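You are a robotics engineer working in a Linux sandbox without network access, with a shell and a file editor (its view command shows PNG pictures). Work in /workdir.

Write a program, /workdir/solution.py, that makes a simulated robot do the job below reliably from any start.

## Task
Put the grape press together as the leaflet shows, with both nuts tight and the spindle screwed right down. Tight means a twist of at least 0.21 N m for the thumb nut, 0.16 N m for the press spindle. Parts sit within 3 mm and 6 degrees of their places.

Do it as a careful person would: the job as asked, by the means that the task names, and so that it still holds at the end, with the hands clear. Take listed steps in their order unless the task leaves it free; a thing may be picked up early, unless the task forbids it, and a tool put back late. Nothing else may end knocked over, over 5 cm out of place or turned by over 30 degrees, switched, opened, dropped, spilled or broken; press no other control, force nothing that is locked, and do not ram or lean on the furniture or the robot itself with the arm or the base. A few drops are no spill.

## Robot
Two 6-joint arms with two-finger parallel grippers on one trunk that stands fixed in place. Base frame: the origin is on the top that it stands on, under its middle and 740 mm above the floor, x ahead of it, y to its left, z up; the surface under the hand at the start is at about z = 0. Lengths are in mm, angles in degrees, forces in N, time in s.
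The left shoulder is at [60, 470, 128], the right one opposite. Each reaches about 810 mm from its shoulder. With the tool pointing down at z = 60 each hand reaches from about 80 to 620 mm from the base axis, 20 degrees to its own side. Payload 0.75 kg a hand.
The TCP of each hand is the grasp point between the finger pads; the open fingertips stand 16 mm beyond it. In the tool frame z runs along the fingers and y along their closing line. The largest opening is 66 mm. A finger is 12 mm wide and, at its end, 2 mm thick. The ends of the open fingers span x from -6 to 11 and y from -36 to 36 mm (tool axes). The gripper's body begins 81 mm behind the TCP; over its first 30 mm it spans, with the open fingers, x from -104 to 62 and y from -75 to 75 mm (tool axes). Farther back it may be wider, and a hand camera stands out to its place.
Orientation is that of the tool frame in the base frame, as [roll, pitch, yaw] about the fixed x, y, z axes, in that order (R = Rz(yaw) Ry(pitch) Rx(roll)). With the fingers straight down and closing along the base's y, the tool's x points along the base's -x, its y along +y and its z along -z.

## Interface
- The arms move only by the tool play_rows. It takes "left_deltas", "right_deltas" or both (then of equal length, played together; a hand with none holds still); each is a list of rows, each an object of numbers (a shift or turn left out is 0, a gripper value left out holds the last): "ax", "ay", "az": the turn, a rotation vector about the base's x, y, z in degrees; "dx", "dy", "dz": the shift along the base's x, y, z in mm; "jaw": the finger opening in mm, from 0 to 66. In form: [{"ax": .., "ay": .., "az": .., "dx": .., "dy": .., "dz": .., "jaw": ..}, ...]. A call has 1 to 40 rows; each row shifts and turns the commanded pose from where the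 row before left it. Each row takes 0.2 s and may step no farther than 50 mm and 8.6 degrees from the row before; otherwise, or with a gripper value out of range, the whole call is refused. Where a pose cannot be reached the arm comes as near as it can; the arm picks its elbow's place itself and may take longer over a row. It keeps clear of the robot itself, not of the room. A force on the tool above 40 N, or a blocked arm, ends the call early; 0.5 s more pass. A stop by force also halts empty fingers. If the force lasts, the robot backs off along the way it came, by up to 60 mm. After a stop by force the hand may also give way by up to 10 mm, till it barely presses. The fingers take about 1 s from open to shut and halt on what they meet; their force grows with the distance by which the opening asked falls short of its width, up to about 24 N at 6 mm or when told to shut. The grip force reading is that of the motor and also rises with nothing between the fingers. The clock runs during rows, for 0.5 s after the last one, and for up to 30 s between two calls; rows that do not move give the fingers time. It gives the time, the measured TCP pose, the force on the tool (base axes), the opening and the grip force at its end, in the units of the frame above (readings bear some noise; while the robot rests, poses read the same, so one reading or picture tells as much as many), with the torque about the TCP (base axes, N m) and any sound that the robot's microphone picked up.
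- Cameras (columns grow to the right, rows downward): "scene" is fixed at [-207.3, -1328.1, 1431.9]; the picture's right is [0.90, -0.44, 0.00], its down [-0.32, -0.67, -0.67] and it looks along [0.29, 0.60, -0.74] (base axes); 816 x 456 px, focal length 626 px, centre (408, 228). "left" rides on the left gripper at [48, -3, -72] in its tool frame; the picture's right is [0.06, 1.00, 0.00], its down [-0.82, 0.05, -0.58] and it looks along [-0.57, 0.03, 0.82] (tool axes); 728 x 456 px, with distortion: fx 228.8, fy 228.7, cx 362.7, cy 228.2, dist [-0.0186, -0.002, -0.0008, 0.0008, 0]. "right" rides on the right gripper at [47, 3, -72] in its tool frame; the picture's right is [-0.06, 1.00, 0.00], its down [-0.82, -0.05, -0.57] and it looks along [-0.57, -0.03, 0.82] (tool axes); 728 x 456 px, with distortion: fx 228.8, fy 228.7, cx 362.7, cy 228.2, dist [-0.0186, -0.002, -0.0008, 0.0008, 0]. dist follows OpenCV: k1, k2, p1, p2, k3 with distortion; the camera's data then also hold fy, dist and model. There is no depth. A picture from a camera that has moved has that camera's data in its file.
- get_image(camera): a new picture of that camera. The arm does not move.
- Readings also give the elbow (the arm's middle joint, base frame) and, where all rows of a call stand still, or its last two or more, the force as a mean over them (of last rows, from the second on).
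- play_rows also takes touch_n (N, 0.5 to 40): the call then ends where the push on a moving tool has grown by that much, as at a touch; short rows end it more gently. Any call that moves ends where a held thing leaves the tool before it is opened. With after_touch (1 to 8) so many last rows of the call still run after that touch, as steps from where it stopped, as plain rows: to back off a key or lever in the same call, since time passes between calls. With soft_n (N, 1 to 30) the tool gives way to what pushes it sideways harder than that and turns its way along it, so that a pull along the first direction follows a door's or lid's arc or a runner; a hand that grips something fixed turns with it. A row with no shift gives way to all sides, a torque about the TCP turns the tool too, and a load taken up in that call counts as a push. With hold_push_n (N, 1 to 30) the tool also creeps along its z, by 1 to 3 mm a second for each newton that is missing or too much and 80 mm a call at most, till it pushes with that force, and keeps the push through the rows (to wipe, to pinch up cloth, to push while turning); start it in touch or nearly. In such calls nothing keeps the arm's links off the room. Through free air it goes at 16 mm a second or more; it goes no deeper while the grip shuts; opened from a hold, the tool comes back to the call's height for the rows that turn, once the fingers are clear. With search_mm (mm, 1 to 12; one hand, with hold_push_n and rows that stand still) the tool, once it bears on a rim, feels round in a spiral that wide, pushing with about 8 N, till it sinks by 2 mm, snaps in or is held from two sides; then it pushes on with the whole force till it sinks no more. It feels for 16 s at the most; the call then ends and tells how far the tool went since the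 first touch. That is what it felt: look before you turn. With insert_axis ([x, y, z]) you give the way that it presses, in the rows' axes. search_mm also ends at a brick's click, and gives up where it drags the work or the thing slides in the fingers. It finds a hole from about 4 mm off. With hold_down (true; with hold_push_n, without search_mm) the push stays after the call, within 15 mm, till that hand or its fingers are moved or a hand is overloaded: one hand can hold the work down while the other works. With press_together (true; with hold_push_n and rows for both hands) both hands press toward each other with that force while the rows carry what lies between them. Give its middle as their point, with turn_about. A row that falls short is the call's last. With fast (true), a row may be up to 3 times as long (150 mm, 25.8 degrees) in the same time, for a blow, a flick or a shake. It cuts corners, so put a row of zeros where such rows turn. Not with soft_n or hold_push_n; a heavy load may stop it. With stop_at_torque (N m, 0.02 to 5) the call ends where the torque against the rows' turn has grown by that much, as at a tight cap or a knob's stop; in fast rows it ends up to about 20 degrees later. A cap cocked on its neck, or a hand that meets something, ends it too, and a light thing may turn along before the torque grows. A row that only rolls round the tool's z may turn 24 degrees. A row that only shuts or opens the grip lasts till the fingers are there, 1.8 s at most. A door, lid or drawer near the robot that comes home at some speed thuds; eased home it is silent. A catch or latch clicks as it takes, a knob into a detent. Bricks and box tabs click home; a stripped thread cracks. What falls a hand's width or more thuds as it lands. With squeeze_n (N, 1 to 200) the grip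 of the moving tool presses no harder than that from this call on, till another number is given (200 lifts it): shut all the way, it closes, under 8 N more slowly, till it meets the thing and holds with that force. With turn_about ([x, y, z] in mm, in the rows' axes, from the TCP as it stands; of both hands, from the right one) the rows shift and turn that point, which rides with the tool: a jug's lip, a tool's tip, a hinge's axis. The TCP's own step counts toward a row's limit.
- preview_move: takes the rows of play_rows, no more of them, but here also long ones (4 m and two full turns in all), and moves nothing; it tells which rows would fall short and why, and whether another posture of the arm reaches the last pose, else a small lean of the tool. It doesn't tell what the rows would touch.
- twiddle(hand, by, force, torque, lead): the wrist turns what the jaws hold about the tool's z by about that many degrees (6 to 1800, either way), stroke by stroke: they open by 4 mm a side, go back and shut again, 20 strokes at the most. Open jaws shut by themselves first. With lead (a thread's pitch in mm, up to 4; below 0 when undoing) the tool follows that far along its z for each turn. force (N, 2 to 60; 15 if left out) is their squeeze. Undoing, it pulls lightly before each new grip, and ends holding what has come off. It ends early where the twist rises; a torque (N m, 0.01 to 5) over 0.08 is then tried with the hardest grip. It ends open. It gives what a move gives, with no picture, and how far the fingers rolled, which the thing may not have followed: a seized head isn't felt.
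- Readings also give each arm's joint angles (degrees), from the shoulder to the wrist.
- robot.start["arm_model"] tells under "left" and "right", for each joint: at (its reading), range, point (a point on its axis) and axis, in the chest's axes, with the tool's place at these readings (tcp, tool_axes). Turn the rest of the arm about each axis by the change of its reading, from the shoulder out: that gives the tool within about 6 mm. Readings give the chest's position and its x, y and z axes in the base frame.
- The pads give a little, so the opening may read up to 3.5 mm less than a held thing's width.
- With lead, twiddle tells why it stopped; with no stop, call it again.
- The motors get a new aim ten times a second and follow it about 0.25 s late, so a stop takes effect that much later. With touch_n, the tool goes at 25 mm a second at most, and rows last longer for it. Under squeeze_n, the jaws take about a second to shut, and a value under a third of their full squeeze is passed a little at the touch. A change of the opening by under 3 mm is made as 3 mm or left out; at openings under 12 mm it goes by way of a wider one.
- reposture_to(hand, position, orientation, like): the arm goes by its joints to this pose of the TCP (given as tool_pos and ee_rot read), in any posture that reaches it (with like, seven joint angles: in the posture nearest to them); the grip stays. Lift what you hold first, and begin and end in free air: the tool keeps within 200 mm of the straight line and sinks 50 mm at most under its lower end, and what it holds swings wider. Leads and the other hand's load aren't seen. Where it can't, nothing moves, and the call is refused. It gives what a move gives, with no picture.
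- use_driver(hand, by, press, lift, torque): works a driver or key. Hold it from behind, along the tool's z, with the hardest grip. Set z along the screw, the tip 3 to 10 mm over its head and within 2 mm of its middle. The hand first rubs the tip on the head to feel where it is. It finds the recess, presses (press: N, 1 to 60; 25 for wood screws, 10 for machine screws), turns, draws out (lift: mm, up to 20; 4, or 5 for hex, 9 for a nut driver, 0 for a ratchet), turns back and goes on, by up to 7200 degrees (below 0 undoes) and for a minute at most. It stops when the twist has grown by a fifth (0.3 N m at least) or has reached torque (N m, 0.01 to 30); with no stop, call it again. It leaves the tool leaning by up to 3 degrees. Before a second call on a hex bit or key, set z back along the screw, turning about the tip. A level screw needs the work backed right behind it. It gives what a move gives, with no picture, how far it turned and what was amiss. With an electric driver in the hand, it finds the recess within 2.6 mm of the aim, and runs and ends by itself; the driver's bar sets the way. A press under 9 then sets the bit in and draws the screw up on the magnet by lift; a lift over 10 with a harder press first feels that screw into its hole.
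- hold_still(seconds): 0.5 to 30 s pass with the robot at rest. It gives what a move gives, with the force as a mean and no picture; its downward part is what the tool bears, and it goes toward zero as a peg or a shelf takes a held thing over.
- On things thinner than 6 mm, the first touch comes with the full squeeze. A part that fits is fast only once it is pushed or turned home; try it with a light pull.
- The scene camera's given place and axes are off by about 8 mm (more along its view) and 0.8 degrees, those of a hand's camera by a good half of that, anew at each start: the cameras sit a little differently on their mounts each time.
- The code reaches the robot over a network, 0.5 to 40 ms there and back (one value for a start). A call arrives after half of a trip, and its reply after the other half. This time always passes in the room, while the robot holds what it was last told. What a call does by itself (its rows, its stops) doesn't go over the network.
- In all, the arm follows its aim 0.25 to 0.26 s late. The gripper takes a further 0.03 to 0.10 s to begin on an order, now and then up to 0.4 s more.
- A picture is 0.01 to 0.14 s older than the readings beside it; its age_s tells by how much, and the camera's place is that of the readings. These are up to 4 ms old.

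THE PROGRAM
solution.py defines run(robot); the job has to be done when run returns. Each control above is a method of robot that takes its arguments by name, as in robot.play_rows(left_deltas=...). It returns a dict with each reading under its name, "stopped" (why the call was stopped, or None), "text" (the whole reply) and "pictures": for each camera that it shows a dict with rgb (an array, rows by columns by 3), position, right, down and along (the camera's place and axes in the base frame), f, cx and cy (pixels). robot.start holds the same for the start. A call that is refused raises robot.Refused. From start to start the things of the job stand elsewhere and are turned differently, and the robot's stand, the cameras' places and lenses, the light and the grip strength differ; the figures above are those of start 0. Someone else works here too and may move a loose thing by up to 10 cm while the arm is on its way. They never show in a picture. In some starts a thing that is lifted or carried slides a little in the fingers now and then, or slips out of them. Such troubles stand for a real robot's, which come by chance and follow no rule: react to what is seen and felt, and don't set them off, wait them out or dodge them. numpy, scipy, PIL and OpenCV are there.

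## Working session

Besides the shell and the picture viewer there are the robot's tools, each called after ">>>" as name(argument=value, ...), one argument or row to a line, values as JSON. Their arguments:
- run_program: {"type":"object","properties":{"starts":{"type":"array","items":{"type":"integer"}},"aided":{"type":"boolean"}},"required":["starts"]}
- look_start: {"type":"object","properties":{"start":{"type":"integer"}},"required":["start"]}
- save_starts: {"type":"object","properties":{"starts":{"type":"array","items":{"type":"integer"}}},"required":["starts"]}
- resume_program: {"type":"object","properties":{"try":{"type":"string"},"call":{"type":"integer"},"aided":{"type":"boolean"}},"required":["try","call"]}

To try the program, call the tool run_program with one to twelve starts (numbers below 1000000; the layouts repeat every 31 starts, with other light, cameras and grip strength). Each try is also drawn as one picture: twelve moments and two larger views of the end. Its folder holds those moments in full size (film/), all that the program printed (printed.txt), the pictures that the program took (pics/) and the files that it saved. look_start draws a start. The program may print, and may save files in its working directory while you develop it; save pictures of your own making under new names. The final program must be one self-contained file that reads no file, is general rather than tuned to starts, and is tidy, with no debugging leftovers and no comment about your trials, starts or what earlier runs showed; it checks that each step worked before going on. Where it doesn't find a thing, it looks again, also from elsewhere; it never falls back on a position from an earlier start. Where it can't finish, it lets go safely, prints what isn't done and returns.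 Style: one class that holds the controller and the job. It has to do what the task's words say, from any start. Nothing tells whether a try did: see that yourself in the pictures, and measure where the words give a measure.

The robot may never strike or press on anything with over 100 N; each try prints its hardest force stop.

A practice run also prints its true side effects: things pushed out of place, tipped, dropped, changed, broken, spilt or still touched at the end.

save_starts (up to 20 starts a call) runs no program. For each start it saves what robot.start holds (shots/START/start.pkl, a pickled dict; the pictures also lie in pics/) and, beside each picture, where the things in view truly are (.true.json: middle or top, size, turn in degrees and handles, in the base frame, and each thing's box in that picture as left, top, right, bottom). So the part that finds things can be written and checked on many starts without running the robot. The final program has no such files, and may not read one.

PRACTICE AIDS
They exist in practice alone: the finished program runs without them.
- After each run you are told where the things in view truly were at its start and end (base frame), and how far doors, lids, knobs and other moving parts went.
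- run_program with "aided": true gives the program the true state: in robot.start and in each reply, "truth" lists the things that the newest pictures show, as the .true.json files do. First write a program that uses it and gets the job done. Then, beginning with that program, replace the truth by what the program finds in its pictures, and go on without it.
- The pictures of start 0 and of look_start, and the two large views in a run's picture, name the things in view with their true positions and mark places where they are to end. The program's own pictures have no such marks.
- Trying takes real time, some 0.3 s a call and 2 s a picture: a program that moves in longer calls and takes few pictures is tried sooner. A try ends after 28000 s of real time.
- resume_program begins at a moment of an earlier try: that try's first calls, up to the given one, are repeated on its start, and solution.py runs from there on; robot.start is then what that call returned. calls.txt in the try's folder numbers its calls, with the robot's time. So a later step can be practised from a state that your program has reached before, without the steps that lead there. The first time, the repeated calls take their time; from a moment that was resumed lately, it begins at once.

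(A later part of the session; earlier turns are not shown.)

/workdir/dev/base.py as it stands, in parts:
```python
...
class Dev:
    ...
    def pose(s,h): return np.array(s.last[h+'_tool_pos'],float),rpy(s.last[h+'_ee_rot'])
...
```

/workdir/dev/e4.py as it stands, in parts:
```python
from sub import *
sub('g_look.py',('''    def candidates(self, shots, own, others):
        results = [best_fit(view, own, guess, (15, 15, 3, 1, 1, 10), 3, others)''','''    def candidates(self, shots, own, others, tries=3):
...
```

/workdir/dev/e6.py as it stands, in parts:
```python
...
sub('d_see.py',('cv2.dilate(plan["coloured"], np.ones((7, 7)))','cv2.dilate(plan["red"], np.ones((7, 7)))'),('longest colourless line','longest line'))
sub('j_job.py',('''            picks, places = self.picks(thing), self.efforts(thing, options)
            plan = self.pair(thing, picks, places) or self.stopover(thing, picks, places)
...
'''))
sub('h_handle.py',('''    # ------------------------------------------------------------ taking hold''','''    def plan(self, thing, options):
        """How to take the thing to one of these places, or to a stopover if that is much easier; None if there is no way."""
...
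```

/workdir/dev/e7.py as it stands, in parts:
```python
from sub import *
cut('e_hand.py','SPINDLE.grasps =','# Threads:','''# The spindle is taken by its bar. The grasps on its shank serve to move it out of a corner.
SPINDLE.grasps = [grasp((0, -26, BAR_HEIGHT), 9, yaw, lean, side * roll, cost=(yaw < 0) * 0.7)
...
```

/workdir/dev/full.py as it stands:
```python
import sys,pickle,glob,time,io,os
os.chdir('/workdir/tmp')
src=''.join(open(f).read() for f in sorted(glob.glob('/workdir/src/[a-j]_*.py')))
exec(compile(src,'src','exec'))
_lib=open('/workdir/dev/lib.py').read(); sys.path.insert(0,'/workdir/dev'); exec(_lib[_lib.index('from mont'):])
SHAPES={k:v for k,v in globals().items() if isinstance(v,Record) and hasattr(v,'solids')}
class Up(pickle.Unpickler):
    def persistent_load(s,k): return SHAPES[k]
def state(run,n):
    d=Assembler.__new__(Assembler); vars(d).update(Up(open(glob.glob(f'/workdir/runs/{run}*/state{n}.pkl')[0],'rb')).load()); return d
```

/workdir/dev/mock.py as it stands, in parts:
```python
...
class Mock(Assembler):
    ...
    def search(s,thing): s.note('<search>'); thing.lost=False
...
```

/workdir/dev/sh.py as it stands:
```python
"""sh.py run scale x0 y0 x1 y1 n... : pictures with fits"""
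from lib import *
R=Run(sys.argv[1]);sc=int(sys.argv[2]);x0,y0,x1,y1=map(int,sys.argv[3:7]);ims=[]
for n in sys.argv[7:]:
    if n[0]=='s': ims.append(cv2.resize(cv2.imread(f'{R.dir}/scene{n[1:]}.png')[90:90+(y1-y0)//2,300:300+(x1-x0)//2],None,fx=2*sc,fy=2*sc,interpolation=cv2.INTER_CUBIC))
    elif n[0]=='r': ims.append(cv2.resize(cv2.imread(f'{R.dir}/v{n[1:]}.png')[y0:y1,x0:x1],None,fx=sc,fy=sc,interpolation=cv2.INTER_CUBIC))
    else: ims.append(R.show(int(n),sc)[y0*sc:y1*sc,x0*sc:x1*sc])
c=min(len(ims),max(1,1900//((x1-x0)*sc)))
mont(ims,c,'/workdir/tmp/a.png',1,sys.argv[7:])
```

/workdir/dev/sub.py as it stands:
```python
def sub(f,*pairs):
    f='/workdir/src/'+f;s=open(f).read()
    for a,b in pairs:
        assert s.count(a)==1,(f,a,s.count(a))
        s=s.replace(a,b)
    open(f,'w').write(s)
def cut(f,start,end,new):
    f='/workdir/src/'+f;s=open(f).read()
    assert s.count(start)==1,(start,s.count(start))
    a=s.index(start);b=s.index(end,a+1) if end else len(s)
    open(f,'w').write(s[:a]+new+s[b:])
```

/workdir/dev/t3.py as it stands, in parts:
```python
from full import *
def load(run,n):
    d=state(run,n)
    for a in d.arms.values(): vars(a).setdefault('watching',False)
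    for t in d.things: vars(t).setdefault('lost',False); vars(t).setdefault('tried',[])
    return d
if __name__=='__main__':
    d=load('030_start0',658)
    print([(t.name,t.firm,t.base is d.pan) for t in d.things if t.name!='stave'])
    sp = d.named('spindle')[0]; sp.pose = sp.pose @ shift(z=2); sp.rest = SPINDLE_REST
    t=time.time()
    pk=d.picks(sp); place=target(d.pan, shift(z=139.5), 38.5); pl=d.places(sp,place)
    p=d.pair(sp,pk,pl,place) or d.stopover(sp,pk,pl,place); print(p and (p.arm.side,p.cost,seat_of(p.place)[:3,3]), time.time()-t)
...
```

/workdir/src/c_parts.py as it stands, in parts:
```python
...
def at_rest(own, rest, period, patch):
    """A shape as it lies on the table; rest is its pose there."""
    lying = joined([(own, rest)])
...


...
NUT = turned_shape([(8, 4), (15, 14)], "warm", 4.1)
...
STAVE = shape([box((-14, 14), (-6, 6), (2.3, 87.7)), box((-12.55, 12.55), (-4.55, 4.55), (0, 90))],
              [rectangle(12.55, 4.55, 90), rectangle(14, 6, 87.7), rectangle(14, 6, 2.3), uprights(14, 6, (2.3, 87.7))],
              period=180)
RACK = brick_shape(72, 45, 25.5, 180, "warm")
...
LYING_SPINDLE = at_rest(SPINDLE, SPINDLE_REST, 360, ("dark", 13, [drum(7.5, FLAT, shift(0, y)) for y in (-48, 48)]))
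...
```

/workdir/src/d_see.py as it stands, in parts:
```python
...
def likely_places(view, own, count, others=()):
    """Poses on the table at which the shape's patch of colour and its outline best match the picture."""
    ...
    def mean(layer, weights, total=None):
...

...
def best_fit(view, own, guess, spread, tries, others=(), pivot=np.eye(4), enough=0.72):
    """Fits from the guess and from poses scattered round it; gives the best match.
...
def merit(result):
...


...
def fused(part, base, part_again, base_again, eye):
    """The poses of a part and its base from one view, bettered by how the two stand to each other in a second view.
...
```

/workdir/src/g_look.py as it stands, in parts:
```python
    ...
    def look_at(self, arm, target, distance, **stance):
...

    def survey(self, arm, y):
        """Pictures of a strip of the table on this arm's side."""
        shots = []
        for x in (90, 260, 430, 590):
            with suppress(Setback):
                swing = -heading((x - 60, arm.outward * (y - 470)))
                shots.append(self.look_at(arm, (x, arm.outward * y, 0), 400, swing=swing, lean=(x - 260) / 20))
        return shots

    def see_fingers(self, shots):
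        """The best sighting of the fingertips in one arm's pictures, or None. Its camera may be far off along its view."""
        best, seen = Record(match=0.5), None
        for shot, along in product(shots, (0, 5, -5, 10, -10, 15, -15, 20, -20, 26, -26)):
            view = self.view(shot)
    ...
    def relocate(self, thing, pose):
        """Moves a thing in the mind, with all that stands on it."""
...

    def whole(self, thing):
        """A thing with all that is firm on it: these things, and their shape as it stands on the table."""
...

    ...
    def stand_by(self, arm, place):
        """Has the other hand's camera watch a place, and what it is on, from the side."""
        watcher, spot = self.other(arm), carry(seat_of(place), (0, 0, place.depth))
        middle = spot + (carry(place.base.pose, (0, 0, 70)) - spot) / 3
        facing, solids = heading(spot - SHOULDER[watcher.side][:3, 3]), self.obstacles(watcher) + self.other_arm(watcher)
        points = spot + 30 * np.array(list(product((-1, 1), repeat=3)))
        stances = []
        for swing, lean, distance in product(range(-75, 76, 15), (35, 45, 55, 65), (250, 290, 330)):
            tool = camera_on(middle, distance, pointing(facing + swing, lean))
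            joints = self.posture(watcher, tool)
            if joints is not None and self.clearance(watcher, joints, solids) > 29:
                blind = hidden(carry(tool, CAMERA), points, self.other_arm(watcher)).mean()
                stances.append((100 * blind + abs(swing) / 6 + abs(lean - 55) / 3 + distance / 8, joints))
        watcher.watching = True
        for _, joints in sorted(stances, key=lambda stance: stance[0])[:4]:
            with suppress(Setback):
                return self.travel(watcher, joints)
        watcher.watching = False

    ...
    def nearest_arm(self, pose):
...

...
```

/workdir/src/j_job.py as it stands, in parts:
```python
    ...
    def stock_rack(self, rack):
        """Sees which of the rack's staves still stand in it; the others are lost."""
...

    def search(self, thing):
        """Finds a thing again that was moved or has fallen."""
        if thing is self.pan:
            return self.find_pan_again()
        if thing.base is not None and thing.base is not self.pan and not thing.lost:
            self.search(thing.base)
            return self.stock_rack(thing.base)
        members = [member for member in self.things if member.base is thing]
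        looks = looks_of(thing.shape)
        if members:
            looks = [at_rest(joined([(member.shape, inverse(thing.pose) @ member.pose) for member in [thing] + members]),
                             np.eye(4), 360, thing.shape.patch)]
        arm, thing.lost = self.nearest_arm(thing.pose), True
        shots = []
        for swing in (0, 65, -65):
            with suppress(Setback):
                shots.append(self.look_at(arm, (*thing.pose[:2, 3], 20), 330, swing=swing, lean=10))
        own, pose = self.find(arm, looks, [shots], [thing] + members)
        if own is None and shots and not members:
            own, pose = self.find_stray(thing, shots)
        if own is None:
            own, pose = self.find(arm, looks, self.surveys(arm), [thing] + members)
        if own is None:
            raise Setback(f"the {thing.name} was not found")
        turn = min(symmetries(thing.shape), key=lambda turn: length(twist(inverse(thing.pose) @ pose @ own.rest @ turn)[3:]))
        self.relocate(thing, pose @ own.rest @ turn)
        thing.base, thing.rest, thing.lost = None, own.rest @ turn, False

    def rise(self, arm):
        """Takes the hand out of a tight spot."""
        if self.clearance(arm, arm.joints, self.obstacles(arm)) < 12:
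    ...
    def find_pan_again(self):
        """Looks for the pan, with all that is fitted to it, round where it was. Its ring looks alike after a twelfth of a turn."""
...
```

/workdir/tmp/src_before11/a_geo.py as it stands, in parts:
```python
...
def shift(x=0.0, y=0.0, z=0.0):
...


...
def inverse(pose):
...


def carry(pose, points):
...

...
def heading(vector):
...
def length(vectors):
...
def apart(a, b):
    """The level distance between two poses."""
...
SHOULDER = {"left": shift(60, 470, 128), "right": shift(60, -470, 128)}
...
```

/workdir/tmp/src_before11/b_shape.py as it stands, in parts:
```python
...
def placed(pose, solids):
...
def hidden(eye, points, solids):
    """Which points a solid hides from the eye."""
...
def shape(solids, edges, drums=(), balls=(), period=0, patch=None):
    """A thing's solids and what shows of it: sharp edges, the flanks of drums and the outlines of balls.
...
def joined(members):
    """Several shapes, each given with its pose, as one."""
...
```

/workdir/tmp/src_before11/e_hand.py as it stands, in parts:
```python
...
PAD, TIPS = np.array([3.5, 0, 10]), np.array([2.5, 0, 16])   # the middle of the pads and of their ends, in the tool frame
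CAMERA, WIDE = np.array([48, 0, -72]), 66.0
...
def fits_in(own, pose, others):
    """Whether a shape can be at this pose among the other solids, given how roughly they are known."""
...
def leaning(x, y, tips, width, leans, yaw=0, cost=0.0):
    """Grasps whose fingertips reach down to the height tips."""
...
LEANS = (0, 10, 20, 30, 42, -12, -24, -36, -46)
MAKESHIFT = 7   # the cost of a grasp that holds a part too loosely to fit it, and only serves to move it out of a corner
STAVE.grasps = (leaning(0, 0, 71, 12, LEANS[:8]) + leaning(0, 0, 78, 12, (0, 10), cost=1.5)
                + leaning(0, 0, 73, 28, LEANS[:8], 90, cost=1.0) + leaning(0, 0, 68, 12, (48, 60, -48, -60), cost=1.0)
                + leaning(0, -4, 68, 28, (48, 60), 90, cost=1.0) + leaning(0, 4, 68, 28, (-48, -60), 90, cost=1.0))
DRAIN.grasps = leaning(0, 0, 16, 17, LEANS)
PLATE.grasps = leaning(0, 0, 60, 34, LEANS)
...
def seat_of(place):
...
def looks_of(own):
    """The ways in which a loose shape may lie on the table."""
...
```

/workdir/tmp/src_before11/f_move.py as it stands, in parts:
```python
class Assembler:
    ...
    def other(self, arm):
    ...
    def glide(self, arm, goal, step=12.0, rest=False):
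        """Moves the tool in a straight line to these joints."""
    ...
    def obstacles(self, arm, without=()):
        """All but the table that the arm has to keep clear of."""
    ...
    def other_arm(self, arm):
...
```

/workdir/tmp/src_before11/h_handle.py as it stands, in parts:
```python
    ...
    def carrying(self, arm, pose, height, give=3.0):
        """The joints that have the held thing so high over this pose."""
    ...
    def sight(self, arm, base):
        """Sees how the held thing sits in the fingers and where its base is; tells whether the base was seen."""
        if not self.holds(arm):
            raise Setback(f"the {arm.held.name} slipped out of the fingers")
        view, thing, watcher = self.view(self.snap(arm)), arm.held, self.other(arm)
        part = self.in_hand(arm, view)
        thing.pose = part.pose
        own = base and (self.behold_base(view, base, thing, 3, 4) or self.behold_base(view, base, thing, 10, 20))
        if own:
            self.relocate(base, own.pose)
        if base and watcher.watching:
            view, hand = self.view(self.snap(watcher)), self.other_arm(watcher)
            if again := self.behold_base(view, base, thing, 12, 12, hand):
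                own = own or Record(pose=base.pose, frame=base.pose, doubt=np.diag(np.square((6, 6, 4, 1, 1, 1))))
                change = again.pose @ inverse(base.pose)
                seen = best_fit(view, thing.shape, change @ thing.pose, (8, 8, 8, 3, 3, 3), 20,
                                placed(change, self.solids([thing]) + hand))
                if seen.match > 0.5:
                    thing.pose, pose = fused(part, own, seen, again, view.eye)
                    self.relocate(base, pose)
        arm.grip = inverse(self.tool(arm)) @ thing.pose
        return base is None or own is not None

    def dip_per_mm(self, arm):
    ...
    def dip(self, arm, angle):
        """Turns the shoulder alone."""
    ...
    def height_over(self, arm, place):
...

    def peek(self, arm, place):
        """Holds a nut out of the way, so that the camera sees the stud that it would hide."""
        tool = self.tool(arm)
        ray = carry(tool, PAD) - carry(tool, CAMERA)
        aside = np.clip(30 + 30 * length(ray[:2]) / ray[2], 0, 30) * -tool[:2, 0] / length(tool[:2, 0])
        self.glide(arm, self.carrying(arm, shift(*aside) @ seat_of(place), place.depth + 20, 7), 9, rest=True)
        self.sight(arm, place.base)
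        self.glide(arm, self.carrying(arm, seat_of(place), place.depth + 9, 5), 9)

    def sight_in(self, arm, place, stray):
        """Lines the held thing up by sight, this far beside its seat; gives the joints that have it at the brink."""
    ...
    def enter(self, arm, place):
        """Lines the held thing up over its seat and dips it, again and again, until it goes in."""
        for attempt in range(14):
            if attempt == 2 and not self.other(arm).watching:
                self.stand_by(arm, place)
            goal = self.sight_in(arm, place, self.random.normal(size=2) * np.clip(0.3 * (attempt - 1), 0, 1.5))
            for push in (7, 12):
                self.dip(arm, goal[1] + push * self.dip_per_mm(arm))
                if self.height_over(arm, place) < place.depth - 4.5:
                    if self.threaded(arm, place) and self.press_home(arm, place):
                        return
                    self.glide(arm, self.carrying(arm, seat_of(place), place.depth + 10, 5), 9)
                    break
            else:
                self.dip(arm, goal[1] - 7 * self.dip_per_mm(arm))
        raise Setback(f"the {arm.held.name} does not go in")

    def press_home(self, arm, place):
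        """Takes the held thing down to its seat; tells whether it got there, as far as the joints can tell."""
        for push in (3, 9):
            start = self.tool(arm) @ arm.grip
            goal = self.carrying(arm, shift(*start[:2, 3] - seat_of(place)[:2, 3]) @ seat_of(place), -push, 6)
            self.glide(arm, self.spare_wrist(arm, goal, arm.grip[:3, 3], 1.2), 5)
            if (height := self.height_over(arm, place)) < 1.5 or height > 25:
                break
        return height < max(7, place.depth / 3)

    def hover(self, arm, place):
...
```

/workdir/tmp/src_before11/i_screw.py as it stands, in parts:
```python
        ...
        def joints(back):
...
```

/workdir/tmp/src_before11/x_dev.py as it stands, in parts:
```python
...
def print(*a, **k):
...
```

```bash
cd /workdir/dev; sed -n '/^453 pick/,/^532 RECOVER/p' ../runs/043_start5/log.txt | cut -c1-140 | awk '{k=$2" "$3; if(k!=p || $4+0>0.5)print; p=k}' | head -70; cat > t35.py <<'EOF'
from t3 import *
d=load('043_start5',532)
for t in d.things: print(t.name,t.base and t.base.name,t.firm,t.lost,t.pose[:3,3],round(heading(t.pose[:,0])))
EOF
python t35.py
```

```text
453 pick stave right at [ 352.5 -181.     7.6] w 12 tilt 30 cost 3.6 to [344.   55.7  26.4]
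    fit 455 group 0.33/0.79 d [ 0.3  2.  -0.2 -0.3  0.3  2.1] at [ 307.8 -154.3   -0.2]
    fit 458 group 0.65/1.00 d [ 1.1  1.1 -0.1  0.3  0.2 -2.7] at [ 293.5 -132.3   -0.1]
    fit 458 group 0.58/1.00 d [-1.2 -1.2 -0.2 -0.4 -0.3 -2.9] at [ 293.6 -132.3   -0.2]
    fit 460 group 0.60/1.00 d [-0.4 -1.   0.  -0.1  0.2  2.2] at [ 294.  -132.2    0. ]
    fit 460 group 0.52/1.00 d [ 0.5  1.  -0.3  0.3 -0.2  2.4] at [ 293.9 -132.1   -0.3]
    fit 462 group 0.60/0.98 d [ 1.4  1.2  0.6  0.1 -0.2 -2.8] at [ 293.8 -132.5    0.6]
    fit 462 group 0.51/0.98 d [-1.4 -1.3  0.8 -0.2  0.1 -3. ] at [ 293.9 -132.4    0.8]
    fit 464 group 0.54/1.00 d [ 0.2 -0.3  1.2 -0.   0.2 -0.2] at [ 293.4 -132.6    1.1]
    fit 464 group 0.55/1.00 d [-0.2 -1.8  0.9 -0.1  0.3  2.3] at [ 293.3 -132.7    0.9]
    fit 466 group 0.38/1.00 d [-0.5 -0.4 -0.   0.1  0.2  0.4] at [269.3 -94.1   0.4]
    fit 466 group 0.54/1.00 d [ 0.  -1.5  0.9 -0.2 -0.1  2.3] at [ 293.7 -132.8    0.9]
    fit 468 group 0.17/1.00 d [-0.6 -3.6  0.1 -0.3  0.  -0.9] at [ 156.4 -666.6    0.1]
    fit 470 group 0.13/0.75 d [ 4.9  0.2 -0.2 -0.1 -0.1 -0.5] at [ 374.9 -669.3   -0.2]
    fit 472 group 0.30/0.59 d [-3.5 -3.7 -0.1  0.1 -0.1 -1.3] at [ 540.3 -632.5   -0.1]
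    fit 474 group 0.20/1.00 d [-2.3  1.4 -0.3 -0.3  0.1 -1.7] at [ 605.4 -630.7   -0.3]
    fit 476 group 0.24/1.00 d [ 5.3 -0.6 -0.5 -0.2  0.9  1.4] at [ 539.5 -637.8   -0.6]
    fit 478 group 0.65/1.00 d [ 0.2  3.3  0.4  0.1 -0.3 -2.8] at [ 294.8 -133.3    0.4]
    fit 478 group 0.57/1.00 d [-0.4 -3.5  0.1 -0.1  0.3 -2.9] at [ 295.1 -133.4    0.1]
    fit 480 group 0.20/0.81 d [-0.2  0.2 -1.4  0.  -0.2 -0.4] at [ 229.2 -594.2   -1.4]
    fit 480 group 0.60/1.00 d [ 1.5  0.9  0.9  0.2 -0.1  2.3] at [ 293.5 -132.8    0.9]
    fit 482 group 0.27/0.68 d [ 2.  -0.7  0.2 -0.2  0.4  1.2] at [ 563.  -596.3    0.2]
    fit 484 group 0.20/0.92 d [-0.8  1.2 -0.2 -0.   0.3  0.5] at [ 571.8 -589.2   -0.2]
    fit 486 group 0.55/1.00 d [-1.3 -0.5  0.7 -0.1  0.7  0.2] at [ 293.7 -132.4    1.1]
    fit 486 group 0.56/1.00 d [-0.3 -1.4  0.9 -0.1  0.4  2.4] at [ 293.6 -132.4    0.9]
    fit 488 group 0.16/1.00 d [-0.7 -0.9  0.7  0.9 -0.2 -2.1] at [ 563.7 -595.3    0.9]
    fit 490 group 0.21/1.00 d [ 0.   1.   2.9  0.1 -0.1 -0.5] at [ 226.  -683.     2.9]
    fit 492 group 0.13/0.94 d [-9.2  3.2  2.1  0.5  0.1 -0.3] at [ 363.8 -683.8    2.1]
    fit 494 group 0.15/0.83 d [ 2.4 -0.   0.8  0.1  0.2 -0.6] at [ 487.6 -684.     0.8]
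    fit 496 group 0.15/1.00 d [-0.   0.5 -0.9  0.8  0.8  0.5] at [ 350.5 -685.3    0.7]
    fit 500 group 0.34/0.52 d [-0.3  2.6  0.1 -0.1  0.3  1.4] at [ 276.2 -103.6    0.1]
    fit 500 group 0.73/0.47 d [-1.6  5.1 -0.4 -0.  -0.1  6.4] at [ 290.  -128.4   -0.4]
    fit 502 group 0.71/0.96 d [ 0.5 -3.  -0.5 -0.4 -0.  -3. ] at [ 292.8 -128.1   -0.5]
    fit 502 group 0.64/0.87 d [-0.2  3.  -0.2  0.5  0.  -3.1] at [ 292.7 -127.9   -0.2]
    fit 504 group 0.33/0.24 d [-2.9 -1.3  0.1  0.2 -0.4  0. ] at [ 322.3 -130.4    0.1]
    fit 509 group 0.56/1.00 d [ 4.6 -1.8  1.2  0.4  0.2  0.1] at [ 293.7 -133.     0.7]
    fit 509 group 0.56/1.00 d [ 0.2 -1.5  0.9  0.   0.1  2.1] at [ 293.8 -132.9    0.9]
    fit 511 group 0.31/1.00 d [-1.8 -0.6  0.2 -0.3  0.1  4.9] at [ 278.8 -108.9    0.3]
    fit 511 group 0.55/1.00 d [ 0.  -1.5  1.1  0.  -0.2  2.1] at [ 293.7 -132.8    1.1]
    fit 514 group 0.21/0.70 d [ 2.5  3.7  0.2  0.1  0.3 -1.3] at [ 59.6 637.8   0.2]
    fit 516 group 0.66/1.00 d [-0.5 -3.5  1.3 -0.3 -0.2  2. ] at [ 291.8 -130.3    1.3]
    fit 516 group 0.55/1.00 d [0.5 3.5 1.2 0.3 0.1 1.9] at [ 291.7 -130.4    1.2]
    fit 518 group 0.20/0.65 d [-10.3   0.7  -0.    0.   -0.   -1.2] at [ 331.7 -165.1   -0. ]
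    fit 523 group 0.58/1.00 d [3.  0.5 0.1 0.5 0.4 0.1] at [ 293.8 -132.6    1.4]
    fit 523 group 0.59/1.00 d [-0.1 -1.3  1.   0.2  0.2  2.2] at [ 293.8 -132.6    1. ]
    fit 526 group 0.03/1.00 d [ 5.8  2.4  0.2 -0.3 -0.1 -2.8] at [ 49.3 656.8   0.4]
    fit 528 group 0.19/0.50 d [-1.7 -3.6 -0.5 -0.2 -0.2 -1. ] at [713.7 756.6  -0.5]
    fit 532 group 0.20/0.37 d [-1.3 -3.  -0.2  0.   0.  -0.4] at [714.7 261.2  -0.2]
!! Setback: the rack was not found.
532 RECOVER
pan None False False [407.95  84.94   1.91] 175
leaflet None False False [615.79  74.73   0.99] 0
rack None False True [ 305.86 -155.03    1.69] -60
stave rack True False [ 259.28 -129.05    7.74] -60
stave rack True False [ 305.83 -101.68    7.57] -60
stave rack True False [ 282.6  -168.71    7.78] -60
stave rack True False [ 329.15 -141.33    7.61] -60
stave pan True False [337.97  91.66  26.33] -95
stave rack False False [ 352.46 -180.99    7.65] -60
rack None False False [300.66 325.39  -0.47] 87
stave rack True False [324.87 277.82   5.23] 87
stave rack True False [270.97 281.1    5.78] 87
stave rack True False [327.67 323.74   5.25] 87
stave rack True False [273.77 327.02   5.8 ] 87
stave pan True False [478.24  78.39  25.49] 85
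stave rack True False [276.56 372.93   5.83] 87
hoop None False False [470.49 392.42  -0.14] -6
beam None False False [401.86 587.21  -1.33] -9
thumb nut None False False [154.69 311.99  -1.29] 1
thumb nut None False False [192.25 522.63  -2.14] 0
pressing plate None False False [ 467.11 -338.73    0.18] 0
block None False False [ 287.52 -319.95    0.31] 0
spindle None False False [ 170.09 -278.84   10.75] -146
drain board pan True False [408.1   85.02  25.91] 175
```

```bash
cd /workdir/dev; sed -n '/^852 RECOVER/,/^908 pick/p' ../runs/043_start5/log.txt | tail -22| cut -c1-140;  sed -n '/^908 pick/,/^985 RECOVER/p' ../runs/043_start5/log.txt | head -5| cut -c1-140; python sh.py 043_start5 2 200 0 520 230 464 908 910 r448 446 455 2>&1 | tail -1;  python sh.py 043_start5 2 200 0 520 230 r464 908 r910 r444 r446 r455 2>&1 | tail -1; awk '$1>=445 && $1<=453' ../runs/043_start5/trace.txt | cut -c1-200
```

```text
    fit 892 group 0.12/0.98 d [ 0.4  1.6  1.3  0.3  0.1 -0.8] at [ 373.4 -682.4    1.3]
    fit 892 group 0.16/1.00 d [-8.5 -1.8  1.5 -0.3 -0.1 -0.5] at [ 381.5 -682.2    1.5]
    fit 892 group 0.17/1.00 d [ 3.   1.2  1.   0.1  0.2 -0.6] at [ 409.  -682.8    1. ]
    fit 894 group 0.15/0.80 d [-6.5  0.3  0.6 -0.3  0.  -0.6] at [ 496.5 -684.3    0.6]
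    fit 894 group 0.15/0.69 d [-8.5  1.5  1.1 -0.1  0.2 -0.4] at [ 481.5 -682.5    1.1]
    fit 894 group 0.19/0.88 d [-7.7  1.   0.8  0.1 -0.1  1.1] at [ 515.3 -683.     0.8]
    fit 896 group 0.16/1.00 d [-8.1 -0.1 -0.2  0.1 -0.4  0. ] at [ 361.9 -685.6    1.4]
    fit 896 group 0.16/0.99 d [ 3.9 -0.1  0.4 -1.2  0.3 -0.6] at [ 339.1 -662.9    0.4]
    fit 896 group 0.18/0.96 d [ 1.2 -0.5 -0.1 -1.4  0.9 -0.4] at [ 305.8 -662.5   -0.1]
    fit 896 group 0.11/0.94 d [-10.2   0.1   0.4   0.1  -0.2   1.7] at [ 332.8 -662.9    0.4]
    fit 899 group 0.36/0.57 d [ 1.8  2.7 -0.1  0.1 -0.1  1.2] at [ 277.2 -105.5   -0.1]
    fit 899 group 0.36/0.63 d [-4.1 -1.9  0.2 -0.  -0.1  0.4] at [ 277.4 -107.9    0.2]
    fit 899 group 0.80/0.45 d [-1.   5.2 -0.5 -0.1 -0.1  6.6] at [ 290.3 -128.9   -0.5]
    fit 901 group 0.34/0.99 d [ 2.5  0.3 -1.2 -0.3 -0.1  0.2] at [ 299.5 -125.    -1.2]
    fit 901 group 0.32/0.91 d [-2.6  0.1 -1.4  0.4  0.1  0.2] at [ 299.2 -125.3   -1.4]
    fit 901 group 0.28/1.00 d [ 2.6 -1.1 -1.6 -0.3 -0.2  0.7] at [ 289.3 -107.8   -1.6]
    fit 908 group 0.59/1.00 d [4.7 0.8 1.3 0.1 0.2 0.7] at [ 293.5 -132.6    0.8]
    fit 908 group 0.61/1.00 d [-0.3 -1.6  1.   0.1  0.1  2.3] at [ 293.5 -132.6    1. ]
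    fit 908 group 0.46/1.00 d [ 0.2  1.6  1.2 -0.2 -0.3  2.1] at [ 293.6 -132.6    1.2]
    fit 908 group 0.30/1.00 d [-0.2 -1.6  0.9  0.8  0.3  3.9] at [ 317.5 -174.5    0.9]
== recovered call 908 t=1792 cpu=728
908 pick stave right at [ 340.9 -157.1    6.9] w 12 tilt 20 cost 4.0 to [344.   55.7  26.4]
908 pick stave right at [ 340.9 -157.1    6.9] w 12 tilt 20 cost 4.0 to [344.   55.7  26.4]
    fit 910 group 0.73/0.87 d [-0.8  0.7  0.4 -0.1  0.3 -0.1] at [ 293.7 -131.5    0.4]
    fit 910 STAVE 0.34/0.87 d [ 0.3  0.9 -0.1  1.   0.8  0.1] at [ 342.  -155.9    6. ]
    fit 910 STAVE 0.37/0.91 d [-0.1  0.7  0.3  0.8 -1.6  0.2] at [ 341.6 -155.6   12.5]
    fit 910 STAVE 0.37/0.94 d [-0.   0.6  0.6  0.8 -0.8  0.5] at [ 341.5 -155.8   19.8]
TypeError: 'NoneType' object is not subscriptable
445 play_ r 2 d [ -3.4  -1.9 -16.2  -1.   -1.5  -0.2] p [ 346.2 -172.3  123.5] q [ 56.3  17.8  89.4 -21.7  82.3 -57.2] F [1.1, 0.7, 3.2] T [-0.19, 0.17, -0.13] g 10.9 32.9 
447 play_ r 1 d [ 3.9 -2.8 11.2  2.6 -1.5 -0.1] p [ 347.2 -172.1  118.6] q [ 56.2  17.7  90.4 -21.8  80.6 -56.9] F [6.1, 10.0, -0.3] T [-0.15, 0.13, -0.09] g 10.9 33.1 
448 play_ r 4 d [ -0.3  -0.4 -29.5  -3.4   2.3   0. ] p [ 346.6 -173.7  110.1] q [ 56.2  18.4  91.1 -21.9  80.1 -56.8] F [-2.5, -1.4, 9.1] T [-0.07, 0.24, -0.1] g 10.9 33.0 
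449 play_ r 4 d [-0.2 -0.2 -5.  -0.6  0.4  0. ] p [ 349.8 -176.4  108.3] q [ 55.8  18.8  91.  -22.3  80.2 -57. ] F [-4.5, -7.6, 12.3] T [0.22, 0.11, 0.05] g 10.9 33.1 
450 play_ r 6 d [ -0.   -5.5 -17.9   1.   -0.2  -0.4] p [ 353.2 -182.4   86.2] q [ 54.8  19.9  93.8 -22.4  76.4 -55.6] F [2.9, 0.4, 9.1] T [-0.11, 0.14, -0.07] g 10.9 33.2 
451 play_ r 1 d [ 6.2  0.  12.9  1.1 -1.2 -0.5] p [ 353.3 -182.3   86.1] q [ 54.8  19.9  93.8 -22.4  76.3 -55.6] F [0.0, -2.4, 0.2] T [0.06, 0.07, 0.04] g 10.9 32.9 
452 play_ r 1 d [0 0 0 0 0 0] p [ 353.3 -182.2   86.2] q [ 54.8  19.9  93.7 -22.4  76.3 -55.6] F [-1.1, -2.4, -1.1] T [0.07, -0.07, 0.07] g 19.7 0.0 
453 play_ r 7 d [-7.5 12.8 39.2  1.3 -0.8  0.2] p [ 346.7 -170.7  116.4] q [ 56.3  18.6  89.5 -21.5  81.5 -56. ] F [0.9, -0.1, -4.6] T [0.14, -0.18, 0.08] g 19.7 0.2 
```

View /workdir/tmp/a.png

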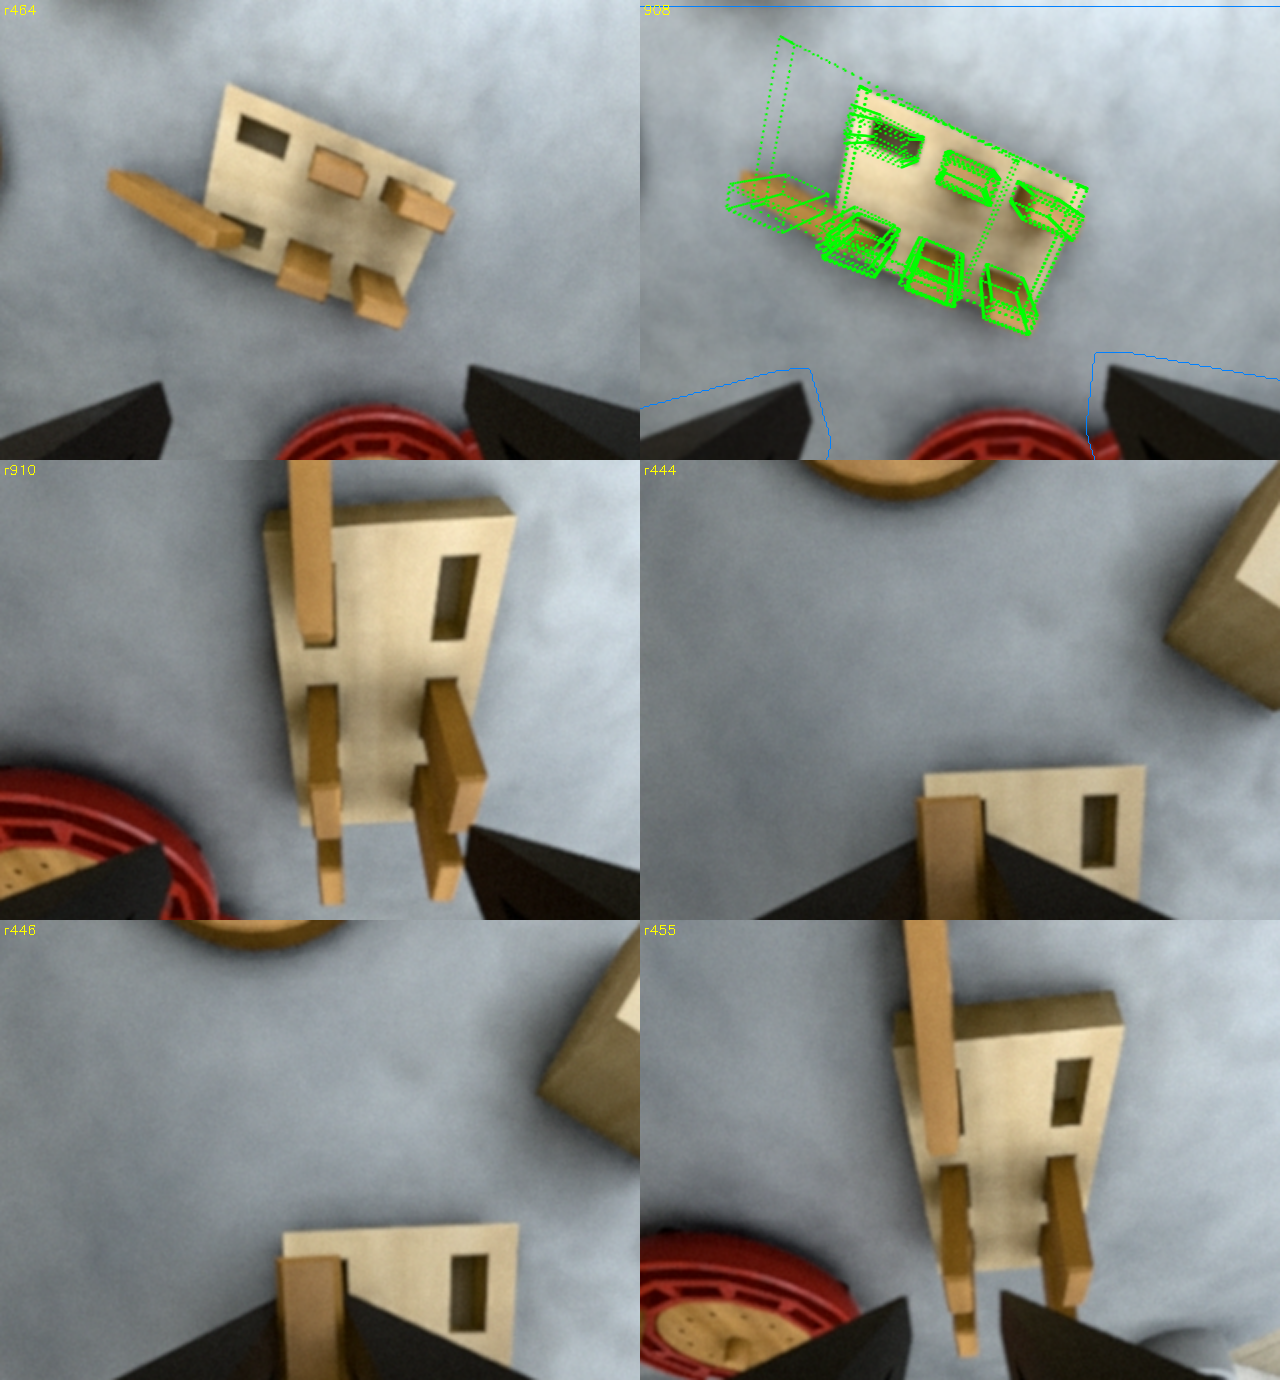

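```bash
cd /workdir/dev; cat > t36.py <<'EOF'
import re,glob,numpy as np
np.set_printoptions(precision=1,suppress=True,linewidth=200)
res={}
for f in glob.glob('/workdir/runs/04[123]_*/log.txt'):
    last=None
    for l in open(f):
        m=re.search(r'height (\S+) of (\S+) off \[\s*(\S+)\s+(\S+?)\s*\]',l)
        if m: last=[float(x) for x in m.groups()]
        m=re.match(r'== (.*) call',l)
        if m and last and m.group(1) not in('trouble','recovered','end') and not m.group(1).startswith('on'):
            res.setdefault(m.group(1),[]).append((last[0],np.hypot(*last[2:]))); last=None
for k,r in res.items():
    r=np.array(r); print(k,len(r),'h',np.percentile(r[:,0],(0,5,50,95,100)),'off',np.percentile(r[:,1],(50,90,97,100)))
EOF
python t36.py; cat t27.py | head -40; cat mock.py | head -60
```

```text
drain board 14 h [-0.6 -0.3  0.3  0.8  1.3] off [1.  1.5 1.9 2.2]
stave 158 h [-2.4 -1.2  0.2  2.5  5.3] off [1.1 3.1 5.5 7.2]
hoop 13 h [-0.5 -0.   0.9  6.8  6.8] off [2.3 3.4 5.3 6.3]
pressing plate 13 h [-1.  -0.9  0.8  2.8  5. ] off [1.7 3.2 6.7 8.5]
beam 13 h [-2.9 -1.7  0.8  2.   2.5] off [1.7 2.1 2.4 2.5]
thumb nut 21 h [-3.8 -3.3 -0.2  1.4  2. ] off [1.2 2.9 3.7 3.7]
spindle 7 h [-2.  -1.9 -1.   2.   2.5] off [1.5 2.9 3.3 3.5]
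import glob,re,collections
S=collections.defaultdict(list)
for d in sorted(glob.glob('/workdir/runs/04[1-9]_*')):
    cur=None
    for l in open(d+'/log.txt'):
        w=l.split()
        if len(w)>2 and w[1]=='pick':
            m=re.search(r'pick (.*?) (left|right) at.* w ([\d.]+) tilt (\d+)',l); cur=[] if m[1]=='stave' else None
            if cur is not None: S[m[3],6*round(int(m[4])/6)].append(cur); last=''
        if cur is not None and len(w)>2:
            if w[1]=='height' and last=='line_up': cur.append(w[2])
            if w[1] in('height','line_up'): last=w[1]
for k in sorted(S): print(k,len(S[k]),' '.join(str(len(c)) for c in S[k]))
"""kinematic mock: mock.py layout... (planning only)"""
from t3 import *
import traceback
np.set_printoptions(precision=0,suppress=True,linewidth=200)
class Rob:
    class Refused(Exception): pass
class Mock(Assembler):
    def take_aim(s,arm): arm.sure=True; arm.aim=arm.joints.copy()
    def send(s,arm,aims,jaw=None,**o):
        if jaw is not None: s.set_jaw(arm,jaw)
        if len(aims): arm.joints=np.array(aims[-1]); arm.aim=arm.joints.copy()
        return True
    def play(s,arm,path,learn=False,rest=False,**o):
        if min(joint_room(arm.side,np.array(path)))<-3 and joint_room(arm.side,arm.joints)>-1: s.note(f'<limit {min(joint_room(arm.side,np.array(path))):.0f}>')
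        return s.send(arm,path,**o)
    def note(s,t): s.log.append(t)
    def relax(s,arm): pass
    def set_jaw(s,arm,o,**k): arm.gap=o if o else arm.width-1
    def snap(s,arm): return None
    def view(s,shot): return None
    def observe(s,*a,**k): return True
    def behold_member(s,*a): return True
    def last_look(s,*a): return True
    def gauge(s,*a): pass
    def tighten(s,*a): return True,0.4
    def search(s,thing): s.note('<search>'); thing.lost=False
    def sight(s,arm,base): arm.held.pose=s.tool(arm)@arm.grip; return True
    def wind(s,arm,thing,*a,**k):
        super().wind(arm,thing,*a,**k); return s.height_on_thread(thing)>0
    def pick(s,p):
        s.note(f'{p.thing.name[:3]}.{p.arm.side[0]}{p.width}/{180-tilt(p.thing.pose@p.turn@p.hold):.0f}:{p.cost:.0f}'+('' if p.place.base is s.pan else '>')); super().pick(p)
    def stance(s,t):
        r=super().stance(t); s.note(f'S{r[0].side[0]}{r[2]}'); return r
    def recover(s): s.note('!!'); super().recover()
def layout(k):
    run={0:'030_start0',1:'023_start1',2:'039_start2',3:'039_start3'}.get(k,f'040_start{k}')
    if k==0: run='022_start0'
    D=glob.glob(f'/workdir/runs/{run}')[0]; st=sorted(int(f.split('state')[1][:-4]) for f in glob.glob(D+'/state*.pkl'))[0]
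    d=load(run,st); d.__class__=Mock; d.robot=Rob(); d.log=[]; d.wanted=[]
    def put(name,own,pose):
        d.things[:]=[t for t in d.things if t.name!=name]; t=d.add(name,own,pose@looks_of(own)[0].rest); t.rest=looks_of(own)[0].rest
    if k==4: put('spindle',SPINDLE,shift(110,-305)@about(2,-164)); put('drain board',DRAIN,shift(549,-232))
    if k==12: put('spindle',SPINDLE,shift(272,-559)@about(2,-109))
    if k==11: put('leaflet',LEAFLET,shift(606,112))
    d.unknown=[]; d.wall=max(590,d.pan.pose[1,3]+675)
    return d
def play(d,steps=None):
    t=time.time()
    try: d.assemble(steps or d.steps()); [d.park(a) for a in d.arms.values()]; r='OK'
    except Exception as e: r='FAILED '+repr(e)+(traceback.format_exc() if not isinstance(e,Setback) else '')
    return f'{r} {time.time()-t:.0f}s '+' '.join(d.log)
import full; full.MOST_TRIES=4
if __name__=='__main__':
    for k in map(int,sys.argv[1:]): print(k,play(layout(k)),flush=True)
```

```bash
cd /workdir/dev; python t27.py; python - <<'EOF'
from sub import *
sub('e_hand.py',
('''STAVE.grasps = (leaning(0, 0, 71, 12, LEANS[:8]) + leaning(0, 0, 78, 12, (0, 10), cost=1.5)
                + leaning(0, 0, 73, 28, LEANS[:8], 90, cost=1.0) + leaning(0, 0, 68, 12, (48, 60, -48, -60), cost=1.0)
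                + leaning(0, -4, 68, 28, (48, 60), 90, cost=1.0) + leaning(0, 4, 68, 28, (-48, -60), 90, cost=1.0))
''','''STAVE.grasps = (leaning(0, 0, 71, 12, (*LEANS[:8], -17, -42)) + leaning(0, 0, 78, 12, (0, 10), cost=1.5)
                + leaning(0, 0, 73, 28, (*LEANS[:8], -18), 90, cost=1.0) + leaning(0, 0, 68, 12, (48, 60, -48, -60), cost=1.0)
                + leaning(0, -4, 68, 28, (48, 60), 90, cost=1.0) + leaning(0, 4, 68, 28, (-48, -60), 90, cost=1.0))
for end_on in (hold for hold in STAVE.grasps if abs(hold.lean + 28.5) < 110 / (hold.width + 2)):
    end_on.cost += 2.5   # the hand's camera looks along the stave and cannot see it tip
'''))
sub('g_look.py',
('''        """Has the other hand's camera watch a place, and what it is on, from the side."""
''','''        """Has the other hand's camera watch the held thing over its place, from the side and from a new one each time."""
'''),
('''        facing, solids = heading(spot - SHOULDER[watcher.side][:3, 3]), self.obstacles(watcher) + self.other_arm(watcher)
        points = spot + 30 * np.array(list(product((-1, 1), repeat=3)))
''','''        facing, hand = heading(spot - SHOULDER[watcher.side][:3, 3]), self.other_arm(watcher)
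        solids, around = self.obstacles(watcher) + hand, spot + 30 * np.array(list(product((-1, 1), repeat=3)))
        part = carry(shift(z=place.depth + 9) @ seat_of(place), self.random.choice(arm.held.shape.edges[:, :3], 20))
'''),
('''                blind = hidden(carry(tool, CAMERA), points, self.other_arm(watcher)).mean()
                stances.append((100 * blind + abs(swing) / 6 + abs(lean - 55) / 3 + distance / 8, joints))
''','''                eye = carry(tool, CAMERA)
                blind = 2 * hidden(eye, around, hand).mean() + hidden(eye, part, hand + self.solids([arm.held])).mean()
                blind += 0.25 * (1 - abs(tool[:2, 0] @ self.tool(arm)[:2, 1]) / length(tool[:2, 0]))
                blind += 0.5 * (watcher.watching and apart(tool, self.tool(watcher)) < 90)
                stances.append((50 * blind + abs(swing) / 6 + abs(lean - 55) / 3 + distance / 8, joints))
'''),
('''        with suppress(Setback):
            view = self.view(self.look_at(self.nearest_arm(guess), carry(guess, (0, 0, own.patch[1])), distance))
            guesses = [guess] + [place for place in likely_places(view, own, 3, others) if apart(place, guess) < 60]
            result = max((best_fit(view, own, place, (10, 10, 3, 2, 2, 10), 5, others) for place in guesses), key=merit)
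            enough = 0.6 if own is not LYING_SPINDLE else 0.38 if len(guesses) > 1 else 0.52   # steel shows little edge
            if merit(result) > enough and abs(result.pose[2, 3]) < 9 and fits_in(own, result.pose, others):
                return result.pose
        return None
''','''        for swing in (0, self.random.choice((-70, 70))):
            with suppress(Setback):
                view = self.view(self.look_at(self.nearest_arm(guess), carry(guess, (0, 0, own.patch[1])), distance, swing=swing))
                guesses = [guess] + [place for place in likely_places(view, own, 3, others) if apart(place, guess) < 60]
                result = max((best_fit(view, own, place, (10, 10, 3, 2, 2, 10), 5, others) for place in guesses), key=merit)
                enough = 0.5 if own.patch is RACK.patch else 0.6
                if own is LYING_SPINDLE:   # steel shows little edge
                    enough = 0.38 if len(guesses) > 1 else 0.52
                if merit(result) < enough - 0.12 or abs(result.pose[2, 3]) > 9 or not fits_in(own, result.pose, others):
                    break
                if merit(result) > enough:
                    return result.pose
        return None
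'''))
sub('h_handle.py',
('''                seen = best_fit(view, thing.shape, change @ thing.pose, (8, 8, 8, 3, 3, 3), 20,
                                placed(change, self.solids([thing]) + hand))
                if seen.match > 0.5:
                    thing.pose, pose = fused(part, own, seen, again, view.eye)
                    self.relocate(base, pose)
''','''                seen = best_fit(view, thing.shape, change @ thing.pose, (7, 7, 7, 3, 8, 3), 24,
                                placed(change, self.solids([thing]) + hand), inverse(arm.grip) @ shift(*PAD))
                if seen.match > 0.5:
                    thing.pose, pose = fused(part, own, seen, again, view.eye)
                    arm.first_grip = inverse(self.tool(arm)) @ thing.pose
                    self.relocate(base, pose)
'''),
('''    def peek(self, arm, place):
        """Holds a nut out of the way, so that the camera sees the stud that it would hide."""
        tool = self.tool(arm)
''','''    def lift_off(self, arm, place):
        """Raises the held thing from the brink of its place, so that it does not drag its base along."""
        for _ in range(4):
            if (gap := self.height_over(arm, place) - place.depth) > 5:
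                break
            self.dip(arm, arm.joints[1] - (10 - min(gap, 2)) * self.dip_per_mm(arm))

    def peek(self, arm, place):
        """Holds a nut out of the way, so that the camera sees the stud that it would hide."""
        self.lift_off(arm, place)
        tool = self.tool(arm)
'''),
('''        self.sight(arm, place.base)
        self.glide(arm, self.carrying(arm, seat_of(place), place.depth + 9, 5), 9)

    def sight_in''','''        self.sight(arm, place.base)
        self.glide(arm, self.carrying(arm, seat_of(place), place.depth + 13, 5), 9)

    def sight_in'''),
('''            if attempt == 2 and not self.other(arm).watching:
''','''            if attempt % 4 == 2 and (attempt > 2 or not self.other(arm).watching):
'''),
('''                self.dip(arm, goal[1] - 7 * self.dip_per_mm(arm))
''','''                self.lift_off(arm, place)
'''),
('''        return height < max(7, place.depth / 3)
''','''        return -6 < height < max(7, place.depth / 3)
'''),
('''        self.glide(arm, self.carrying(arm, seat_of(place), place.depth + 9, 5), 9)

    def put''','''        if arm.held.shape is not NUT:
            self.glide(arm, self.carrying(arm, seat_of(place), place.depth + 9, 5), 9)

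    def put'''))
sub('j_job.py',
('''        if thing is self.pan:
            return self.find_pan_again()
        if thing.base is not None and thing.base is not self.pan and not thing.lost:
            self.search(thing.base)
            return self.stock_rack(thing.base)
        members = [member for member in self.things if member.base is thing]
        looks = looks_of(thing.shape)
        if members:
            looks = [at_rest(joined([(member.shape, inverse(thing.pose) @ member.pose) for member in [thing] + members]),
                             np.eye(4), 360, thing.shape.patch)]
''','''        if thing is self.pan:
            return self.find_pan_again()
        if thing.base is not None and thing.base is not self.pan and not thing.lost:
            return self.search(thing.base)
        members = [member for member in self.things if member.base is thing]
        looks = [at_rest(self.whole(thing)[1], np.eye(4), 360, RACK.patch)] if members else looks_of(thing.shape)
'''),
('''        thing.base, thing.rest, thing.lost = None, own.rest @ turn, False
''','''        thing.base, thing.rest, thing.lost = None, own.rest @ turn, False
        if members:
            self.stock_rack(thing)
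'''))
EOF
cd ../src; grep -n "end_on" -A2 e_hand.py
```

```text
('12', 0) 51 1 1 1 1 2 1 3 1 2 1 1 1 1 1 1 3 1 1 2 2 1 1 1 1 2 2 1 1 5 3 1 1 1 1 1 1 1 1 3 1 1 3 1 2 1 3 1 1 1 1 8
('12', 12) 55 2 2 3 1 1 2 1 2 1 1 1 1 4 1 1 3 2 1 1 1 1 1 2 1 3 2 1 2 2 2 1 1 1 1 1 2 3 1 1 1 1 2 1 1 1 1 1 1 1 1 1 1 1 1 1
('12', 18) 17 1 1 1 1 1 1 1 1 1 1 1 1 1 1 0 2 1
('12', 24) 1 15
('12', 30) 11 1 1 1 1 1 1 2 0 1 1 2
('12', 36) 5 4 1 1 1 1
('12', 42) 3 1 0 2
('28', 12) 16 1 1 1 1 1 1 1 1 1 1 1 1 1 1 1 1
('28', 18) 1 1
('28', 24) 1 1
('28', 30) 1 1
76:for end_on in (hold for hold in STAVE.grasps if abs(hold.lean + 28.5) < 110 / (hold.width + 2)):
77:    end_on.cost += 2.5   # the hand's camera looks along the stave and cannot see it tip
78-DRAIN.grasps = leaning(0, 0, 16, 17, LEANS)
79-PLATE.grasps = leaning(0, 0, 60, 34, LEANS)
```

```bash
cd /workdir/dev; python - <<'EOF'
from sub import *
cut('e_hand.py','STAVE.grasps = (leaning','DRAIN.grasps',
'''# At a lean of about -28 the hand's camera looks along a stave and cannot see it tip.
STAVE.grasps = (leaning(0, 0, 71, 12, (*LEANS[:6], -17, -42)) + leaning(0, 0, 78, 12, (0, 10), cost=1.5)
                + leaning(0, 0, 71, 12, (-24, -34), cost=2.5) + leaning(0, 0, 68, 12, (48, 60, -48, -60), cost=1.0)
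                + leaning(0, 0, 73, 28, (*LEANS[:6], -19, -36), 90, cost=1.0) + leaning(0, 0, 73, 28, (-27,), 90, cost=3.5)
                + leaning(0, -4, 68, 28, (48, 60), 90, cost=1.0) + leaning(0, 4, 68, 28, (-48, -60), 90, cost=1.0))
''')
EOF
export OMP_NUM_THREADS=1; time (python mock.py 0 1 2 4 5 8 > ../tmp/o1 & python mock.py 10 12 13 14 15 3 > ../tmp/o2; wait); cat ../tmp/o1 ../tmp/o2 | sed 's/sta\.//g'
```

```text
0 OK 44s dra.r17/2:0 l12/30:6 r12/42:7 l12/30:3 l12/30:2 r12/20:4 r12/10:2 r12/17:3 r12/0:1 r12/0:2 r12/0:1 r12/10:2 r12/0:1 hoo.l19/30:5 pre.r34/1:0 bea.l32/19:9> bea.r32/25:5 thu.l30/19:2 Sr16 thu.l30/24:7> thu.r30/10:3 Sr0 spi.r9/26:8> spi.r9/24:4 Sr0
1 OK 41s dra.r17/2:0 r28/10:3 r28/10:4 r12/30:4 l12/30:3 r12/30:5 r12/20:4 r12/17:3 r12/0:1 r12/0:1 r12/10:3 r12/0:1 r12/0:1 hoo.l19/30:6 pre.r34/0:0 bea.l32/36:8> bea.r32/0:2 thu.l30/22:2 Sr14 thu.l30/36:9> thu.r30/10:3 Sr0 spi.r9/2:3 Sr0
2 OK 40s dra.r17/1:1 r12/42:5 l28/10:4 l12/10:2 r12/10:2 r12/0:2 r12/0:1 r12/10:1 r12/0:1 l12/10:1 l12/10:1 l12/0:1 l12/0:1 hoo.l19/0:3 pre.r34/10:1 bea.l32/0:1 thu.l30/12:2 Sl12 thu.l30/36:3 Sl6 spi.r9/24:5 Sl4
4 OK 45s dra.r17/10:1 r12/42:4 l28/10:4 l12/20:2 l12/10:1 l12/10:2 r12/10:1 r12/10:1 r12/10:1 r12/0:1 r12/0:1 l12/0:1 l12/0:1 hoo.l19/1:3 pre.r34/20:1 bea.l32/20:2 thu.l30/1:0 Sl0 thu.l30/42:6 Sr30 spi.r9/25:9> spi.r9/24:4 Sl18
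5 OK 44s dra.r17/31:2 r12/42:5 l28/10:4 r12/30:3 r12/20:3 r28/20:3 r12/20:5 l12/20:3 l12/10:2 l12/0:1 l12/10:2 l12/0:1 l12/0:1 hoo.l19/1:3 pre.r34/42:4 bea.l32/10:1 thu.l30/1:0 Sl0 thu.l30/35:3 Sl24 spi.r9/38:8> spi.l9/24:4 Sl8
Traceback (most recent call last):
  File "/workdir/dev/mock.py", line 54, in <module>
    for k in map(int,sys.argv[1:]): print(k,play(layout(k)),flush=True)
                                                 ~~~~~~^^^
  File "/workdir/dev/mock.py", line 38, in layout
    D=glob.glob(f'/workdir/runs/{run}')[0]; st=sorted(int(f.split('state')[1][:-4]) for f in glob.glob(D+'/state*.pkl'))[0]
      ~~~~~~~~~~~~~~~~~~~~~~~~~~~~~~~~~^^^
IndexError: list index out of range
Traceback (most recent call last):
  File "/workdir/dev/mock.py", line 54, in <module>
    for k in map(int,sys.argv[1:]): print(k,play(layout(k)),flush=True)
                                                 ~~~~~~^^^
  File "/workdir/dev/mock.py", line 38, in layout
    D=glob.glob(f'/workdir/runs/{run}')[0]; st=sorted(int(f.split('state')[1][:-4]) for f in glob.glob(D+'/state*.pkl'))[0]
      ~~~~~~~~~~~~~~~~~~~~~~~~~~~~~~~~~^^^
IndexError: list index out of range

real	3m34.872s
user	3m34.654s
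sys	0m0.391s
```

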